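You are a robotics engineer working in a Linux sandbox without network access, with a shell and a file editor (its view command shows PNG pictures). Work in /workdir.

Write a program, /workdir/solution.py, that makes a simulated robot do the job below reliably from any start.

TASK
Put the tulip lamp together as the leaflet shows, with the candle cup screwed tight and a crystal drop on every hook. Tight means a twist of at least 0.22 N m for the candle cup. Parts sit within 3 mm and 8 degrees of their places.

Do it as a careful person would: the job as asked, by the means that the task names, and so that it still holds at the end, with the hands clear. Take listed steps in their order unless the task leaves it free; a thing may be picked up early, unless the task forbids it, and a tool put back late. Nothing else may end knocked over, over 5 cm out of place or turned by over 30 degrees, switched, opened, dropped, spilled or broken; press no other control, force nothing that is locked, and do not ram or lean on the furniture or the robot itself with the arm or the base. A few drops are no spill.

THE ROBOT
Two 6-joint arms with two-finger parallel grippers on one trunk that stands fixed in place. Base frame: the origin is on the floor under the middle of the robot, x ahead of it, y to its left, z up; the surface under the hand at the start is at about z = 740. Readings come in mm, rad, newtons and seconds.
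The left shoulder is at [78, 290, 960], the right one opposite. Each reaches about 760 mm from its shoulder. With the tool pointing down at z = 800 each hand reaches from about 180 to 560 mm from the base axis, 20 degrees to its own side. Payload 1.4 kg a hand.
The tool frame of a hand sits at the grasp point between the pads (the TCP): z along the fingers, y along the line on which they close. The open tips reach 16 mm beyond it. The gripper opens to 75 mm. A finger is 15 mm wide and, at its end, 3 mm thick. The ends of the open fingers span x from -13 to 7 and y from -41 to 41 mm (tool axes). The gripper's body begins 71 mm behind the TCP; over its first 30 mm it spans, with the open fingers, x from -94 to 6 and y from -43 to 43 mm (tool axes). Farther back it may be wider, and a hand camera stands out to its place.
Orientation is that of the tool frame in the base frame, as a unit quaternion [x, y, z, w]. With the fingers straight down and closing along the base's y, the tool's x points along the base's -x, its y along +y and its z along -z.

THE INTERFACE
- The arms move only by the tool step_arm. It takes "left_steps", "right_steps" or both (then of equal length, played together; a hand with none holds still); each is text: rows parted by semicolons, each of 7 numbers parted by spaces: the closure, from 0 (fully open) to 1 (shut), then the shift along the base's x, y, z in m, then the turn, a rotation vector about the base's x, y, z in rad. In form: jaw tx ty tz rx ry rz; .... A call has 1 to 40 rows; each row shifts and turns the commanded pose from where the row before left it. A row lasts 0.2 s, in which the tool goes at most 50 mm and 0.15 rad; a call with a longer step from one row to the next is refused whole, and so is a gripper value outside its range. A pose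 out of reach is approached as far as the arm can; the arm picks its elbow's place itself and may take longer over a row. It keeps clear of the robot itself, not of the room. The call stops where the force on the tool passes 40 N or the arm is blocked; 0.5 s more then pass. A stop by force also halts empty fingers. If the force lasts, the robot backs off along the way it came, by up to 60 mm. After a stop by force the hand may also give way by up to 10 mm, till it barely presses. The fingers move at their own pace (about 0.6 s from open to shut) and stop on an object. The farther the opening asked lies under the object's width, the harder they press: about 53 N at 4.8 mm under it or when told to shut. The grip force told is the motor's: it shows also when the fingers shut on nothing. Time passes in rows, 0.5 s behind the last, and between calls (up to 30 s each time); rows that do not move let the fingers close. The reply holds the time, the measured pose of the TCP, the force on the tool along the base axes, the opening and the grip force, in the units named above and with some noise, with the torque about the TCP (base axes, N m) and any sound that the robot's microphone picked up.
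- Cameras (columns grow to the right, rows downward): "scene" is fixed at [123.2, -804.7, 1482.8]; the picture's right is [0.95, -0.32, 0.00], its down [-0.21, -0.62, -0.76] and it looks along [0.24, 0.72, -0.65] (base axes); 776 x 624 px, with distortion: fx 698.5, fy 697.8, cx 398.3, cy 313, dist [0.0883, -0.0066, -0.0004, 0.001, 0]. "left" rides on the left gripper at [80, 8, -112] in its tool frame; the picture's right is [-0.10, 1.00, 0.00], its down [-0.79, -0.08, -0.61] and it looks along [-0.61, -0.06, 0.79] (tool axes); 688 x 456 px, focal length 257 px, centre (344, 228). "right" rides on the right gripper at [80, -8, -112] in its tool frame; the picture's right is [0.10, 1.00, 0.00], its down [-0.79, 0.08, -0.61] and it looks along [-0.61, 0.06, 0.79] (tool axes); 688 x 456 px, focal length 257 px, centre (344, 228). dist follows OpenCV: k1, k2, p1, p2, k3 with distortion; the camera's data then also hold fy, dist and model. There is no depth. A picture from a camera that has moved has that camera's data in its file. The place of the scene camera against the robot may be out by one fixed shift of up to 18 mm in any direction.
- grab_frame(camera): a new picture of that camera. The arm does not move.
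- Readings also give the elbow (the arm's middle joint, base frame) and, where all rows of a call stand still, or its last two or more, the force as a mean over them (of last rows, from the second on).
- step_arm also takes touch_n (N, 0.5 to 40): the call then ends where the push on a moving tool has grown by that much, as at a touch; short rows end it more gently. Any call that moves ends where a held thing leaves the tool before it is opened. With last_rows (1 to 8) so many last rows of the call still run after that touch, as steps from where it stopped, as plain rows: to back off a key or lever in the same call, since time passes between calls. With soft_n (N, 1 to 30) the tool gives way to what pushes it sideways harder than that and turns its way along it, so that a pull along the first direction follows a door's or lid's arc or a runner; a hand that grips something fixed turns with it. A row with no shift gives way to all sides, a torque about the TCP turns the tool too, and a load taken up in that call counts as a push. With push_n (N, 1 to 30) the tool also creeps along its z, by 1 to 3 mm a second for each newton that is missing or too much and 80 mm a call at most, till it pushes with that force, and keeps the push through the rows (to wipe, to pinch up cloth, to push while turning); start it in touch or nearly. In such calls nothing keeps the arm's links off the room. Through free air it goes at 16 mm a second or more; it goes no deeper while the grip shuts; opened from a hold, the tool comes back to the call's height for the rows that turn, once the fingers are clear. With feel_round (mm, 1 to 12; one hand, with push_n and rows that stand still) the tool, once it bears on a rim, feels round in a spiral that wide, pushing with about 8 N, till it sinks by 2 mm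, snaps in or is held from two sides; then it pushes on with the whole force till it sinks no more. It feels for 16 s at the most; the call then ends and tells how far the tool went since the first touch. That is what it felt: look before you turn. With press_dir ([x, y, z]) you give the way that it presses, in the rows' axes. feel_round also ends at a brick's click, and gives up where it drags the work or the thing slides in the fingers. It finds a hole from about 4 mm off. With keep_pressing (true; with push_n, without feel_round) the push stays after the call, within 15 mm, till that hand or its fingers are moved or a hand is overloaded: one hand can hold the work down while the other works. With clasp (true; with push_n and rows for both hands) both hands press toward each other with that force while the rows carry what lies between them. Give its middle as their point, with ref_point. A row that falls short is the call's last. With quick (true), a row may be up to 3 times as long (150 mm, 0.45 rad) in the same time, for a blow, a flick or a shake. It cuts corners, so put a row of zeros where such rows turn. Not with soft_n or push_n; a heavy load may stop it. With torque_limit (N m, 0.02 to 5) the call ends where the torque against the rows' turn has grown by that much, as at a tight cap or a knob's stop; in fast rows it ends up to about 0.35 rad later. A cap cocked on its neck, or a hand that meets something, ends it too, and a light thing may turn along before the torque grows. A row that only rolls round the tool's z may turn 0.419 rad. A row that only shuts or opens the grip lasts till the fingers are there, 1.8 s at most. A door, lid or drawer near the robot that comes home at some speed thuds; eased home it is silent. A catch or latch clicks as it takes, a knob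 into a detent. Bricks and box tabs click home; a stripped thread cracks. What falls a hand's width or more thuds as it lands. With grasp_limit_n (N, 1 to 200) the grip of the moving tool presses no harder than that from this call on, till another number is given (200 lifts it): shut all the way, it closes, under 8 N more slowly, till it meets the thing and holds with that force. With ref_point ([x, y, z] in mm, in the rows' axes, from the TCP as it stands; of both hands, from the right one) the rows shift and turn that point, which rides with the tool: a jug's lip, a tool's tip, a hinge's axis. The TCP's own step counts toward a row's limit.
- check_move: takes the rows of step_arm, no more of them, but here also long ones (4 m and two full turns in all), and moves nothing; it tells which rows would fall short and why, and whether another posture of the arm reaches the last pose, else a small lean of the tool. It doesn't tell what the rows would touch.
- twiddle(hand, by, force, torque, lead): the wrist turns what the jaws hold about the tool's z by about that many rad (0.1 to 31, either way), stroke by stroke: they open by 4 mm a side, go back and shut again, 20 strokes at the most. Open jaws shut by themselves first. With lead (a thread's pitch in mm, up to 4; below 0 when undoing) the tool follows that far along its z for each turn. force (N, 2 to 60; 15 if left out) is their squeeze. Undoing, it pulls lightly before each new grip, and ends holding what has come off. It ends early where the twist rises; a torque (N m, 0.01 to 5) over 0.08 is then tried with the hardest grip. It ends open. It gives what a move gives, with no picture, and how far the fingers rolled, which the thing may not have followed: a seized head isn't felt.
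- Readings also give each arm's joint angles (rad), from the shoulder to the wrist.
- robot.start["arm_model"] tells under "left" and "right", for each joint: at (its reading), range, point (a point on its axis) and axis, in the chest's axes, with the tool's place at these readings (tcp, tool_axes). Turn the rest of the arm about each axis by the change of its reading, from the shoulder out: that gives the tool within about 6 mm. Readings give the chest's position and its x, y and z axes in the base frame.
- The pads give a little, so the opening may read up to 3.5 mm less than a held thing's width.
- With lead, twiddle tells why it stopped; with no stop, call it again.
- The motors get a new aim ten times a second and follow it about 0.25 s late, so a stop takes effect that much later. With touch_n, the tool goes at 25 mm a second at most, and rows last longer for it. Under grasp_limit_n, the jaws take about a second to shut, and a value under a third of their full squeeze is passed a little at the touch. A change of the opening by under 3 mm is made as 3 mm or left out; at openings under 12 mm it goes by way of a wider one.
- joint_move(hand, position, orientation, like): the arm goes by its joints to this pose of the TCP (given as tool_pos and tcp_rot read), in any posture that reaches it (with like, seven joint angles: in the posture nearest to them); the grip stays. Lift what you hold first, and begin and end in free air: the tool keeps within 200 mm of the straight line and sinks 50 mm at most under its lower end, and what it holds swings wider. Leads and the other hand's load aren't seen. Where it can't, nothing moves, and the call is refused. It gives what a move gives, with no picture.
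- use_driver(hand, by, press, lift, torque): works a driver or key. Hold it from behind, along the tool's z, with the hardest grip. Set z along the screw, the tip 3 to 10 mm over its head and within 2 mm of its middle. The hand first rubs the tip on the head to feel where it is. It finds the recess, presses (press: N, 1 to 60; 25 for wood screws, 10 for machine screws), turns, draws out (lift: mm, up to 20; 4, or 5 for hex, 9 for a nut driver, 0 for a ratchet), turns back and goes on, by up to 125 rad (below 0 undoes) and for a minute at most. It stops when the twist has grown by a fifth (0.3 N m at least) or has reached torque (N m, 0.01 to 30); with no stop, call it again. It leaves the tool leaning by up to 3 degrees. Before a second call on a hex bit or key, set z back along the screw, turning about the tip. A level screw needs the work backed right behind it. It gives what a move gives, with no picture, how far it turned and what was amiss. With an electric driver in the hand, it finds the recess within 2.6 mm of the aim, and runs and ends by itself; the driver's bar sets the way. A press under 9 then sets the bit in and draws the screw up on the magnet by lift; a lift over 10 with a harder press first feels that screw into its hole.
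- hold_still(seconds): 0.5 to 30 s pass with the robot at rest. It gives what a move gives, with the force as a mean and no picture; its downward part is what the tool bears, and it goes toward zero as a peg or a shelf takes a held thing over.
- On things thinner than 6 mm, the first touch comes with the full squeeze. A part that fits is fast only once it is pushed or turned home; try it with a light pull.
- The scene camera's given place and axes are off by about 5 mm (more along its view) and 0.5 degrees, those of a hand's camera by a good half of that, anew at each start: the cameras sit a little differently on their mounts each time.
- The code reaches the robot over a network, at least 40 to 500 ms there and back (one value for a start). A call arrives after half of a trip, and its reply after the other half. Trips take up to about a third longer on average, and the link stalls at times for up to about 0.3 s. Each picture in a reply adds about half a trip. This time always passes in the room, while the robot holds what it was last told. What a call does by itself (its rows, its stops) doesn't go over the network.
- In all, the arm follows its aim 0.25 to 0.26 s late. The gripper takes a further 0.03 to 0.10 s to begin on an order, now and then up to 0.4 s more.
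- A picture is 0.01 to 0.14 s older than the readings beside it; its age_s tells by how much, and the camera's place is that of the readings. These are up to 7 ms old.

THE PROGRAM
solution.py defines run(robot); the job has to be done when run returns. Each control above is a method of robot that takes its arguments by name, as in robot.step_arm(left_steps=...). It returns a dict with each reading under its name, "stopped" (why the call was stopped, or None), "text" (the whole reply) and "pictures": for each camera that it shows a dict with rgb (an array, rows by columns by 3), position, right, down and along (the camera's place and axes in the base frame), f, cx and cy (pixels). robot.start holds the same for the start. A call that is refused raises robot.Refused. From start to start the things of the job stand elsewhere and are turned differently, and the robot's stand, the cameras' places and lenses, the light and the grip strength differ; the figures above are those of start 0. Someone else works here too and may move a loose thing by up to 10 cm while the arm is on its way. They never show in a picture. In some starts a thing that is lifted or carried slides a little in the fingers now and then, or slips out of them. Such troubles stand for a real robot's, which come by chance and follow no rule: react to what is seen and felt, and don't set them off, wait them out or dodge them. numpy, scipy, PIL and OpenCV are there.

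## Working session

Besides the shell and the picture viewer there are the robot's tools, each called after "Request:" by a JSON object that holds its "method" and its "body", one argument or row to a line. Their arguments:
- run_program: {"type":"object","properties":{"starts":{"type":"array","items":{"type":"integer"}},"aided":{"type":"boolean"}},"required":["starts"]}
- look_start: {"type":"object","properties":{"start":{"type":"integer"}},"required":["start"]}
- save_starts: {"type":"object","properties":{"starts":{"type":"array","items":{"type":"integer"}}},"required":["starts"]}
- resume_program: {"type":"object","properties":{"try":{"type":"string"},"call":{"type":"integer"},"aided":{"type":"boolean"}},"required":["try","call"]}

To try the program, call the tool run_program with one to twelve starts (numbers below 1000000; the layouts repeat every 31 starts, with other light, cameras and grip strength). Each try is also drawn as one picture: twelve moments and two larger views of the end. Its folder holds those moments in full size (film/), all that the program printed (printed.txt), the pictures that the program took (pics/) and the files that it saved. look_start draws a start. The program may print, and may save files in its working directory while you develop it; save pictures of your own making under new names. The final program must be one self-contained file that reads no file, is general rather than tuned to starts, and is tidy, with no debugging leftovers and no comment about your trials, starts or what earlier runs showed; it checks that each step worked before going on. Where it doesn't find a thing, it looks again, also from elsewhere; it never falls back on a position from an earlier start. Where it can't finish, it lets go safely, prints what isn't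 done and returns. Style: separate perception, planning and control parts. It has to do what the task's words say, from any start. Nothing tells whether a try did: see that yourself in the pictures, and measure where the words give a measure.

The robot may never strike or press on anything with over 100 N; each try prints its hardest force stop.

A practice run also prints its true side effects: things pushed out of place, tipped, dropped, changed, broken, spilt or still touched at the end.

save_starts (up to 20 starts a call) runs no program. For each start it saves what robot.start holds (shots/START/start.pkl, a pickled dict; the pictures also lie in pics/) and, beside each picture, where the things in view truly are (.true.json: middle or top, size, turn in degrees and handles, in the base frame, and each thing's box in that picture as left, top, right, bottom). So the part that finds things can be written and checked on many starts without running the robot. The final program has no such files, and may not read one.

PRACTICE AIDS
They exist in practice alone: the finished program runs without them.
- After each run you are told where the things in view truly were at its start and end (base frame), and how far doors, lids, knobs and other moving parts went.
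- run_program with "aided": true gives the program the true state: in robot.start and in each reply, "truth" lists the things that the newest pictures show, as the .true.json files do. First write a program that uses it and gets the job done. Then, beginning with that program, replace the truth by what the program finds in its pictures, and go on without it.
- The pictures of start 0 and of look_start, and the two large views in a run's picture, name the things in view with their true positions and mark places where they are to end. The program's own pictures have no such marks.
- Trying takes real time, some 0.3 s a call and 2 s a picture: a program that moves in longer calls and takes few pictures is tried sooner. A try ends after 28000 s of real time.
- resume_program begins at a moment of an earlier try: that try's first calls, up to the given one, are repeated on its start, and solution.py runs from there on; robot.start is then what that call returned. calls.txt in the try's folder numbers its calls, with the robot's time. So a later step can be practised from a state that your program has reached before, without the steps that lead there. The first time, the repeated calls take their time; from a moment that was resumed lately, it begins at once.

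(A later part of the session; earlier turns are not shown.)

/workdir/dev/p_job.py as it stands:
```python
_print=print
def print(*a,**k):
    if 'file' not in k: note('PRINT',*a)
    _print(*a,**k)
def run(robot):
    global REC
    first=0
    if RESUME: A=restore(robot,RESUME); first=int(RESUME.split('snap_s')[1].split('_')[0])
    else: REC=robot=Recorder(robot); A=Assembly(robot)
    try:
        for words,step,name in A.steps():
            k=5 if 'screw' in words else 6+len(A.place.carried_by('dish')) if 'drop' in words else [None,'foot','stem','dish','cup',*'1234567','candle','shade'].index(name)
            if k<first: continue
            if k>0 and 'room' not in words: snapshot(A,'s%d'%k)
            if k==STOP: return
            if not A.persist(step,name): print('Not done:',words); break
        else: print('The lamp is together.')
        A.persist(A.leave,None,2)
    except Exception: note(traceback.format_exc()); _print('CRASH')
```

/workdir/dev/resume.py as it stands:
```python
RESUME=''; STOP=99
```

```bash
cd /workdir && W=200 tools/lg 048_start290 1000 | grep -B14 -A10 "PRINT Trouble" | cut -c1-200; for n in $(grep "PRINT Trouble: the fingers" runs/048_start284/log.txt | awk '{print $1}'); do echo == $n; W=200 tools/lg 048_start284 1000 | awk -v n=$n '$1>=n-16 && $1<=n' | grep -v '!!' | cut -c1-150; done;  W=200 tools/lg 048_start292 1000 | grep -B12 -A4 "PRINT Trouble: the dish" | cut -c1-200
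```

```text
  27    67s   31c    follow R miss[ 1.7 -0.8 -0.2] q[ -2   7 -15  15   0   1] F[-2 -1  0] 
  28    67s   31c    look R fo:76/265 sh:78/164
  29    69s   31c    follow R miss[ 1.5 -1.4  1.6] q[-3 -1  1 -8 -2 -1] F[ 0 -1  2] 
  30    70s   31c    trim R 1.22
  32    74s   31c   follow R miss[-0.4 -0.9 -0.3] q[ -2  -3  11 -14   0   1] F[ 1  0 -4] 
  33    74s   31c   look R fo:71/237 sh:64/248 | foot[0. 0. 0.] lean0.0 TRUE c[0. 0.] z30.0 t1 ft1
  33    74s   31c  set_down foot R
  34    82s   32c   follow R miss[ 2.4 -2.5  4.3] q[ -5 -14  16  -9  -1  -7] F[ 2  4 -5] 
  35    82s   32c   look R fo:90/238 cu:87/161 | foot[0. 0. 0.] lean0.0 TRUE c[0. 0.] z22.0 t1 ft1
  36    84s   32c   follow R miss[-1.2  0.  -8.4] q[ 2 14 -6  8  0 -3] F[ 1  1 -6] 
  37    87s   32c REPLY step_arm stopped in row 9 (right hand): the arm was blocked; the commanded pose is now the measured one | right joints allow a turn about the tool's z of: [2.094, -1.92] stops 
  38    88s   32c   follow R miss[ 1.5 -1.7 -2.1] q[ -4   7 -16  23  -3  -1] F[ 0  1 -4] stopped in row 9 (right hand): the arm was blocked; the commanded pose is now the measured one
  38    88s   32c   !! set_down the right hand met something
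  38    88s   32c  !! set_foot the right hand met something
  38    88s   32c PRINT Trouble: the right hand met something
  38    88s   32c recover foot
  38    88s   32c  back_out
  39    91s   32c   follow R miss[0.5 2.5 6.8] q[  2   1 -21   9   1  -1] F[ 2  2 -5] 
  41    91s   32c  look LR fo:77/391 ra:76/378 cu:89/271 ho:89/33 | foot[0. 0. 0.] lean0.0 TRUE c[0. 0.] z23.0 t0 ft0
  41    91s   32c set_foot
  41    91s   32c  put_aside R
  41    91s   32c   set_down foot R
  42    97s   33c    follow R miss[-2.6 -5.8 -4.6] q[-5 -8 18  5 -1  1] F[ 1  0 -6] 
  43    97s   33c    look R fo:80/237 sh:52/182 ho:94/28 | foot[0. 0. 0.] lean0.0 TRUE c[0. 0.] z32.0 t1 ft1
  44    99s   33c    follow R miss[ 0.2 -0.2 -1.2] q[ -1   4   4 -10  -2  -2] F[ 1  1 -5] 
== 233
 219   484s  101c  follow R miss[-0.9 -1.6  1.2] q[ -3 -13  18  -9  -1   2] F[2 0 0] 
 219   484s  109c hang drop 6
 219   484s  109c  make_handy drop 6
 219   484s  126c  turn_lamp 0.00
 219   484s  126c  pick_up drop 6
 219   484s  129c   approach drop 6 Pick(right,tilt55,az0) [..1]
 221   519s  129c    follow R miss[ 7.  -1.2 -3.7] q[ -1  42 -22 -24  -4   2] F[ 1 -1 -1] 
 222   519s  129c    look R fo:54/206 ra:69/873 dr5:79/158 dr6:73/154 ho:78/27 | cup[ -0.4  -0.2 140.3] lean0.2 TRUE c[0. 0.] z140.0 t0 ft0
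 223   522s  129c    follow R miss[ 6.4 -1.1 -7.1] q[  2  46 -30 -10   1   0] F[0 0 0] 
 224   522s  130c    look R ra:67/944 st:5/25 dr5:78/168 dr6:73/181 ho:93/29 | cup[ -0.4  -0.2 140.4] lean0.2 TRUE c[0. 0.] z140.0 t0 ft0
 225   525s  130c    follow R miss[ 5.6  0.5 -6. ] q[  6  35 -28   1   5   5] F[-1  0  0] 
 226   527s  130c    trim R 0.99
 227   527s  130c    look R ra:70/932 dr5:80/176 dr6:77/195 ho:93/22 | cup[ -0.4  -0.2 140.5] lean0.2 TRUE c[0. 0.] z140.0 t0 ft0
 228   529s  130c    follow R miss[ 1.  -0.1 -6.4] q[  2  27 -13   0   4   2] F[ 0  0 -1] 
 229   529s  131c    look R ra:68/964 st:8/19 dr5:79/173 dr6:74/191 ho:92/22 | cup[ -0.4  -0.2 140.5] lean0.2 TRUE c[0. 0.] z140.0 t0 ft0
 230   532s  131c    follow R miss[ 1.1  0.9 -5.6] q[  2  23 -12   1  -3  -1] F[0 1 0] 
 233   536s  131c    trim R 1.00
 233   536s  131c PRINT Trouble: the fingers don't get round the drop 6
 233   536s  131c recover drop 6
 233   536s  131c  back_out
== 477
 461  1112s  340c  look LR fo:68/1349 sh:26/28 di:70/856 le:50/177 cu:65/354 ho:72/602 | candle[  0.6  -0.5 163.2] lean0.5 TRUE c[0. 0.] z163.0 t0 ft0
 461  1112s  340c fit shade
 461  1112s  340c  bring shade
 461  1112s  340c   make_handy shade
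 461  1112s  341c    pick_up shade [..14]
 461  1112s  342c     approach shade Pick(left,tilt50,az0) [..1]
 463  1121s  342c      follow L miss[-3.1  1.3 -1.5] q[  0 -10  23  -7   7  -2] F[-1  0  0] 
 464  1121s  342c      look L sh:68/280 le:24/47 | candle[  0.6  -0.5 163.2] lean0.5 TRUE c[0. 0.] z163.0 t0 ft0 
 465  1124s  342c      follow L miss[-0.8 -0.3 -4.5] q[ 0  4  7 -6 -2  0] F[ 0 -1  0] 
 466  1124s  342c      look L sh:66/300 le:23/31 | candle[  0.6  -0.5 163.2] lean0.5 TRUE c[0. 0.] z163.0 t0 ft0 
 467  1128s  343c      follow L miss[-1.2  0.1 -2.9] q[ 0  0  7 -2  0  3] F[ 0 -1 -1] 
 470  1132s  343c      trim L 5.33
 471  1132s  343c      look L sh:57/314 le:17/10 | candle[  0.6  -0.5 163.2] lean0.5 TRUE c[0. 0.] z163.0 t0 ft0 
 472  1135s  343c      follow L miss[-2.   0.3  0.6] q[  0 -11  18  -3  -1   0] F[3 0 0] 
 473  1135s  343c      look L sh:58/314 le:19/39 | candle[  0.6  -0.5 163.2] lean0.5 TRUE c[0. 0.] z163.0 t0 ft0 
 474  1138s  343c      follow L miss[ 0.1  0.7 -2.3] q[-1  4  1 -4  1  2] F[-4  0  0] 
 477  1142s  343c      trim L 2.16
 477  1142s  343c PRINT Trouble: the fingers don't get round the shade
 477  1142s  343c recover shade
 477  1142s  343c  back_out
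 105   197s   38c     follow L miss[ 0.8 -1.2  0.4] q[  2   5 -13   9   4   0] F[-1  0 -1] 
 106   197s   38c     look L di:70/297 ra:70/497 cu:54/419 ho:87/54 | stem[ 0.3  0.2 28.6] lean0.4 TRUE c[1. 0.] z30.0 t0 ft0
 107   200s   38c     follow L miss[-0.  -1.6 -0.5] q[  3   6 -10   4   2  -4] F[0 1 0] 
 108   200s   38c     look L di:60/347 ra:68/317 le:30/115 ho:74/76 | stem[ 0.3  0.2 28.6] lean0.4 TRUE c[1. 0.] z30.0 t0 ft0
 109   202s   38c     follow L miss[-2.3 -1.1 -3.3] q[ 4  6 -3  4  4  0] F[-2  3  0] 
 112   206s   38c     trim L 1.77
 114   210s   38c    follow L miss[ 2.1 -2.   7.8] q[  1 -19  23 -29   0  -1] F[ 5 -3 -2] 
 115   210s   39c     search_in_hand INHAND dish False 0.37
 115   210s   39c    look L di:37/348 ra:71/495 cu:32/220 ho:7/85 | dish[ 100.4 -344.3   22.4] lean2.3 TRUE c[ 100. -346.] z18.0 t2 ft0
 115   210s   39c    !! pick_up the dish doesn't sit in the hand as it should
 115   210s   39c   !! bring the dish doesn't sit in the hand as it should
 115   210s   39c  !! fit the dish doesn't sit in the hand as it should
 115   210s   39c PRINT Trouble: the dish doesn't sit in the hand as it should
 115   210s   39c recover dish
 115   210s   39c  back_out
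 116   212s   39c   follow L miss[ 1.4 -1.7  1.7] q[ 1  3 -8 -3  0  0] F[ 2 -2 -2] 
 119   213s   40c   search_in_hand INHAND dish False 0.40
```

```bash
cd /workdir && ls && wc -l src/*.py && cat mk.sh build.sh
```

```text
build.sh
dev
mk.sh
pics
runs
shots
solution.py
src
start0
tools
view
    22 src/00_head.py
   110 src/10_geometry.py
   245 src/20_shapes.py
    80 src/25_parts.py
   141 src/27_robot.py
   279 src/30_vision.py
   135 src/33_calibration.py
   157 src/35_search.py
   348 src/40_world.py
   579 src/50_planning.py
   168 src/60_control.py
   308 src/70_skills.py
   288 src/80_job.py
  2860 total
#!/bin/bash
# [STOP=step] mk.sh [snapshot path under runs/]: dev build
cd /workdir; echo "RESUME='$1'; STOP=${STOP:-99}" > dev/resume.py; ./build.sh dev/harness.py dev/trace.py dev/p_job.py dev/resume.py $EXTRA
#!/bin/bash
# build.sh [dev files...]: concatenates the sources (and optional dev code) into solution.py
cd /workdir
python3 - "$@" <<'P'
import sys,glob
parts=[open(f).read().strip('\n') for f in sorted(glob.glob('src/*.py'))+sys.argv[1:]]
open('solution.py','w').write('\n\n\n'.join(parts)+'\n')
P
python3 -m py_compile solution.py && rm -rf __pycache__ && wc -l solution.py
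```

```bash
cd /workdir && cat src/80_job.py
```

```text
# ======================================================================
# The job
# ======================================================================

class Assembly(Worker):
    """The steps of the leaflet."""

    HOVER = 7.0
    TRIES = [(0, 0, 0)] * 2 + [2.2 * level(k * np.pi / 2) for k in (0, 2, 1, 3)]       # how far off the axis to aim
    TIGHT, AMPLY_TIGHT = 0.33, 0.45     # N m over the wrist's own friction; 0.22 is asked for

    def __init__(self, robot):
        super().__init__(robot)
        self.crept = np.zeros(3)        # how far the lamp has been dragged by the cup

    def on_axis(self, height, turn=0.0):
        return self.place.pose("foot") @ upright(0, 0, turn, height)

    def set_foot(self):
        if self.place.holder("foot"):
            self.put_aside(self.place.holder("foot"))
        spot = self.planner.lamp_spot()
        if spot is None:
            raise Trouble("there is no place to build the lamp")
        if np.linalg.norm(spot - self.place.pose("foot")[:3, 3]) > 20:
            self.run_errand(self.planner.onto_table("foot", spot))

    def make_room(self, creep=CREEP):
        """Move the last parts away from the lamp while they can still be got at."""
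        for errand in filter(None, map(self.planner.fetching, self.planner.hemmed_in(creep))):
            self.run_errand(errand)

    def situation(self, hand):
        """Where two opposite points of the lamp are, and where on its part a hand holds."""
        return np.vstack([apply(self.place.pose("foot"), [(50, 0, 0), (-50, 0, 0)]), inverse(hand.held.frame.local())[:3, 3]])

    def look_at_lamp(self, hand, planned):
        """Look with both cameras; the situation must still be about the one planned for."""
        support = self.look(self.place.hands, "foot")
        *moved, slid = np.linalg.norm(self.situation(hand) - planned, axis=1)
        if not support["foot"].sure(self.evidence) or max(moved) > 15:
            raise Trouble("the lamp has been moved")
        if support[hand.held.name].doubtful() or slid > 10:
            raise Trouble(f"the {hand.held.name} doesn't sit in the hand as it should")

    # ---- parts that go on the lamp's axis

    def fit(self, name):
        """Put a part on the lamp and see that it sits there."""
        place, seat = self.place, THREAD_START if name == "cup" else SEATS[name]
        if not self.sits(name, seat):
            hand, turn, attitude = self.bring(name)
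            self.enter(name, hand, turn, attitude)
            for depth in (2, 14):                               # the arm is soft: against friction it has to aim lower
                self.reach(hand, self.tool_with(hand, self.on_axis(seat - depth, turn)), speed=50.0, free=False)
                if place.pose(name)[2, 3] < TABLE_Z + seat + 8:
                    break
            self.let_go(hand, "foot", (1, 1, 3, 0.02, 0.02, 0.05))
            if not (self.sees(name) and self.sits(name, seat)):
                raise Trouble(f"the {name} doesn't sit in its place")

    def sits(self, name, seat):
        T = inverse(self.on_axis(seat)) @ self.place.pose(name)
        return (name in self.place.carried_by("foot") and np.hypot(*T[:2, 3]) < 3 and -5 < T[2, 3] < 3.5
                and lean(T) < 6 * DEG)

    def bring(self, name):
        """Take a part and hold it over the lamp, watched by the other hand.

        Returns the hand, the part's turn on the lamp and its attitude above it.
        """
        self.make_handy(name)
        hand = self.pick_up(self.planner.onto_lamp(name))
        way = self.carry(self.planner.onto_lamp(name, leans=(4, 8, 12)), hand)
        self.watch(hand, [self.on_axis(ENTRIES[name] + z)[:3, 3] for z in (-25, -5, 10, 30)], way)
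        start, goal = (inverse(self.place.pose("foot")) @ T for T in (way.start, way.goal))
        return hand, heading(goal[:, 0]), start[:3, :3]

    def enter(self, name, hand, turn, attitude):
        """Line a held part up with the lamp's axis and lower it a little past the entry."""
        place, planned, entry = self.place, self.situation(hand), ENTRIES[name]
        self.look_at_lamp(hand, planned)
        for aside in self.TRIES:
            above, hover = self.on_axis(TOPS[name] + self.HOVER) @ pose(R=attitude), self.on_axis(entry + self.HOVER, turn)
            stops = [above, hover] if TABLE_Z + TOPS[name] < place.pose(name)[2, 3] else [hover]
            self.reach(hand, *(self.tool_with(hand, T) for T in stops), speed=50.0)
            for _ in range(3):
                self.look_at_lamp(hand, planned)
                before, sinking = hand.q, hand.point_jacobian(place.pose(name)[:3, 3])[:, 1]
                self.trim(hand, hand.held.frame.local()[:3, 3], apply(self.on_axis(entry), aside), unit(sinking), 0.5)
                if np.abs(hand.q - before).max() < 0.004:
                    break
            grip, sink = hand.held.frame.local(), (entry - 8 + TABLE_Z - place.pose(name)[2, 3]) / sinking[2]
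            self.motion.follow(hand, [hand.q + [0, sink, 0, 0, 0, 0]], 20.0, free=False)
            if self.has_entered(name, hand, planned, grip):
                return
            self.reach(hand, self.tool_with(hand, self.on_axis(entry - 14, turn)), speed=20.0, free=False)
            if self.has_entered(name, hand, planned, grip):
                return
        raise Trouble(f"the {name} doesn't go on")

    def has_entered(self, name, hand, planned, grip):
        """Whether a part is past the entry. The socket hides the candle's end, so its depth is told by the hand's way."""
        self.look_at_lamp(hand, planned)
        entry = inverse(self.on_axis(ENTRIES[name]))
        seen, felt = ((entry @ T)[:3, 3] for T in (self.place.pose(name), hand.tool() @ grip))
        return (felt if name == "candle" else seen)[2] < -3.5 and np.hypot(*seen[:2]) < 5

    # ---- turning the cup

    def get_round_cup(self, angle):
        """Bring a hand to the cup to turn it. Returns the hand, the turn it is at and the stroke it can make."""
        place = self.place
        for _ in range(3):
            plan = self.planner.turning(angle)
            if plan is None:
                raise Trouble("no hand can turn the cup")
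            hand, hold, start, stroke = plan
            tools = [on_cup(place.pose("cup"), hold, turn) for turn in np.linspace(start, start - stroke, 5)]
            if self.approach("foot", Pick(hand, hold, inverse(place.pose("foot")) @ tools[0]), tools[1:]):
                return hand, start, stroke
        raise Trouble("the lamp keeps being moved")

    def swing(self, hand, start, end, speed=300.0, free=False, shift=0 * UP):
        """Take the hand round the cup from one turn to another, shifting it on the way."""
        T, shares = self.place.pose("cup"), np.linspace(0, 1, int(abs(end - start) / 0.1) + 2)[1:]
        tools = [on_cup(shifted(T, share * shift), hand.hold, start + share * (end - start)) for share in shares]
        self.reach(hand, *(drawn_in(hand, tool) for tool in tools), speed=speed, free=free)

    def grip_cup(self, hand):
        self.motion.jaws(hand, 0)
        if not hand.grips():
            raise Trouble("the fingers missed the cup")

    def release_cup(self, hand, turned_by):
        """Open the fingers and see how the lamp stands. Returns how far it has turned more than expected."""
        place, expected = self.place, self.place.pose("foot") @ upright(0, 0, turned_by, 0)
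        dragged = upright(*apply(hand.tool() @ inverse(hand.hold.tool), CUP_GRIP * UP)[:2], heading(expected[:, 0]))
        self.motion.jaws(hand, hand.hold.opening)
        views = [place.view(hand)]
        T = place.best_pose("foot", [expected, dragged], standing(5, 0.1), views)[0]
        place.stand("foot", place.best_turn("foot", T, views)[0], 2.0)
        place.loosen("cup", (0, 0, 1, 0, 0, 0))
        if not place.refine(views, (5, 3, 2))["foot"].sure():
            raise Trouble("the lamp isn't where the fingers left it")
        self.crept += (place.pose("foot") - expected)[:3, 3]
        return wrap(heading(place.pose("foot")[:, 0]) - heading(expected[:, 0]))

    def screw_cup(self):
        """Run the cup down till the lamp turns along; then bear down on it and tighten it."""
        hand, start, stroke = self.get_round_cup(210 * DEG)
        end, twists = start - stroke, []
        for count in range(int(12 * np.pi / stroke)):
            if count:
                self.swing(hand, end, start, free=True)
            self.grip_cup(hand)
            self.swing(hand, start, end)
            twists.append(self.motion.twist(hand))
            dragged = abs(self.release_cup(hand, 0.0)) > 10 * DEG
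            if (dragged or twists[-1] > np.median(twists) + 0.09) and count * stroke > 3 * np.pi:
                self.swing(hand, end, start - stroke / 4, free=True)
                if self.tighten(hand, start - stroke / 4, end, min(np.median(twists), 0.15)):
                    self.withdraw(hand, 40)
                    return
        raise Trouble("the cup doesn't get tight")

    def tighten(self, hand, start, end, friction):
        self.grip_cup(hand)
        turns, twist = np.arange(start, end, -8 * DEG), 0.0
        for k, (before, after) in enumerate(zip(turns, turns[1:])):
            if k in (0, 5):
                self.motion.bear_down(hand, 18 if k == 0 else 26)
            self.swing(hand, before, after, speed=100.0)
            twist = max(twist, self.motion.twist(hand) - friction)
            if twist > self.AMPLY_TIGHT:
                break
        self.motion.bear_down(hand, 0)
        self.release_cup(hand, 0.0)
        return twist > self.TIGHT

    def turn_lamp(self, angle):
        """Turn the whole lamp clockwise, the way that tightens the cup, and steer it back to where it stood."""
        while angle > 12 * DEG:
            hand, start, stroke = self.get_round_cup(angle)
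            self.grip_cup(hand)
            self.swing(hand, start, start - stroke, speed=100.0, shift=-np.clip(self.crept, -10 * stroke, 10 * stroke))
            self.release_cup(hand, -stroke)
            self.withdraw(hand, 40)
            angle -= stroke

    # ---- drops

    def hang(self, name):
        """Hang a drop on a free hook and see that it hangs there."""
        place, planner = self.place, self.planner
        if name in place.carried_by("dish"):
            return
        if not place.holder(name):
            self.make_room(CREEP / 3)
            self.make_handy(name)
            self.turn_lamp(planner.turn_for(name))
        hand = self.pick_up(planner.onto_hook(name, map(place.hook, place.free_hooks())))
        way = self.carry(planner.onto_hook(name, map(place.hook, place.free_hooks())), hand)
        number, planned, (valley, tip) = place.hook_near(way.goal), self.situation(hand), HOOK[1:]
        attitude = (inverse(place.hook(number)) @ way.goal)[:3, :3]

        def eye_at(point):
            return self.tool_with(hand, at_hook(place.hook(number), attitude, point))
        self.watch(hand, apply(place.hook(number), [(r, 0, z) for r, z in (valley, tip, tip + (8, 0), valley - (0, 25))]), way)
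        self.look_at_lamp(hand, planned)
        self.reach(hand, eye_at(tip + (7, 1)), speed=40.0)
        self.look_at_lamp(hand, planned)
        eye, hook = apply(hand.held.frame.local(), EYE_HEIGHT * UP), place.hook(number)
        self.trim(hand, eye, apply(hook, (tip[0], 0, tip[1])), hook[:3, 0], 1.2)
        self.reach(hand, eye_at(tip + (-3, -1)), eye_at(valley + (0.5, 1)), speed=25.0)
        self.look_at_lamp(hand, planned)
        if not place.is_threaded(name):
            raise Trouble(f"the {name} has missed its hook")
        self.reach(hand, eye_at(valley - (0, EYE_PLAY)), speed=25.0)
        self.let_go(hand, "dish", loose(2, 0.05))
        place.hang(name, number, heading(attitude[:, 0]))
        support = self.look(place.hands, name)
        if not convincing(name, place.pose(name), support[name]):
            raise Trouble(f"the {name} doesn't hang on its hook")
        for other in place.carried_by("dish"):
            if support[other].total > 80 and support[other].share() < 0.33:
                self.seek(other)

    # ---- the whole

    def steps(self):
        """Each step's words, what does it, and the thing that it is about."""
        yield "look over the table", self.survey, None
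        yield "stand the foot", self.set_foot, "foot"
        yield "make room round the foot", self.make_room, "foot"
        for name in ("stem", "dish", "cup"):
            yield f"put the {name} on", partial(self.fit, name), name
        yield "screw the cup tight", self.screw_cup, "cup"
        while self.place.unhung():
            name = self.planner.next_drop()[0]
            yield "hang the drops", partial(self.hang, name), name
        for name in ("candle", "shade"):
            yield f"put the {name} in", partial(self.fit, name), name

    def recover(self, name, keep_hold):
        """After a step went wrong, get the hands free and find the lamp and the step's things again."""
        place = self.place
        self.back_out()
        for each in dict.fromkeys(self.handled + [name, "foot"]) if name else ():
            hand = place.holder(each)
            if hand is None:
                self.seek(each)
            elif not (self.sees(each) and each == name and keep_hold):
                self.put_aside(hand)

    def persist(self, step, name, attempts=8):
        """Do a step, starting it anew if it goes wrong. Returns whether it got done."""
        self.handled = []
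        for attempt in range(attempts):
            self.evidence = max(0.4 - 0.05 * attempt, 0.28)
            try:
                if attempt:
                    self.recover(name, keep_hold=attempt % 3 > 0)
                step()
                return True
            except Exception as trouble:                        # a refused call or a failed fit is met like any trouble
                print(f"Trouble: {trouble}")
        return False

    def leave(self):
        """End with empty hands, clear of everything."""
        self.back_out()
        for hand in self.place.hands:
            if hand.held:
                self.put_aside(hand)
        for hand in self.place.hands:
            self.park(hand)


def run(robot):
    assembly = Assembly(robot)
    for words, step, name in assembly.steps():
        if not assembly.persist(step, name):
            print(f"Not done: {words}, and all that comes after it in the leaflet.")
            break
    else:
        print("The lamp is together.")
    assembly.persist(assembly.leave, None, 2)
```

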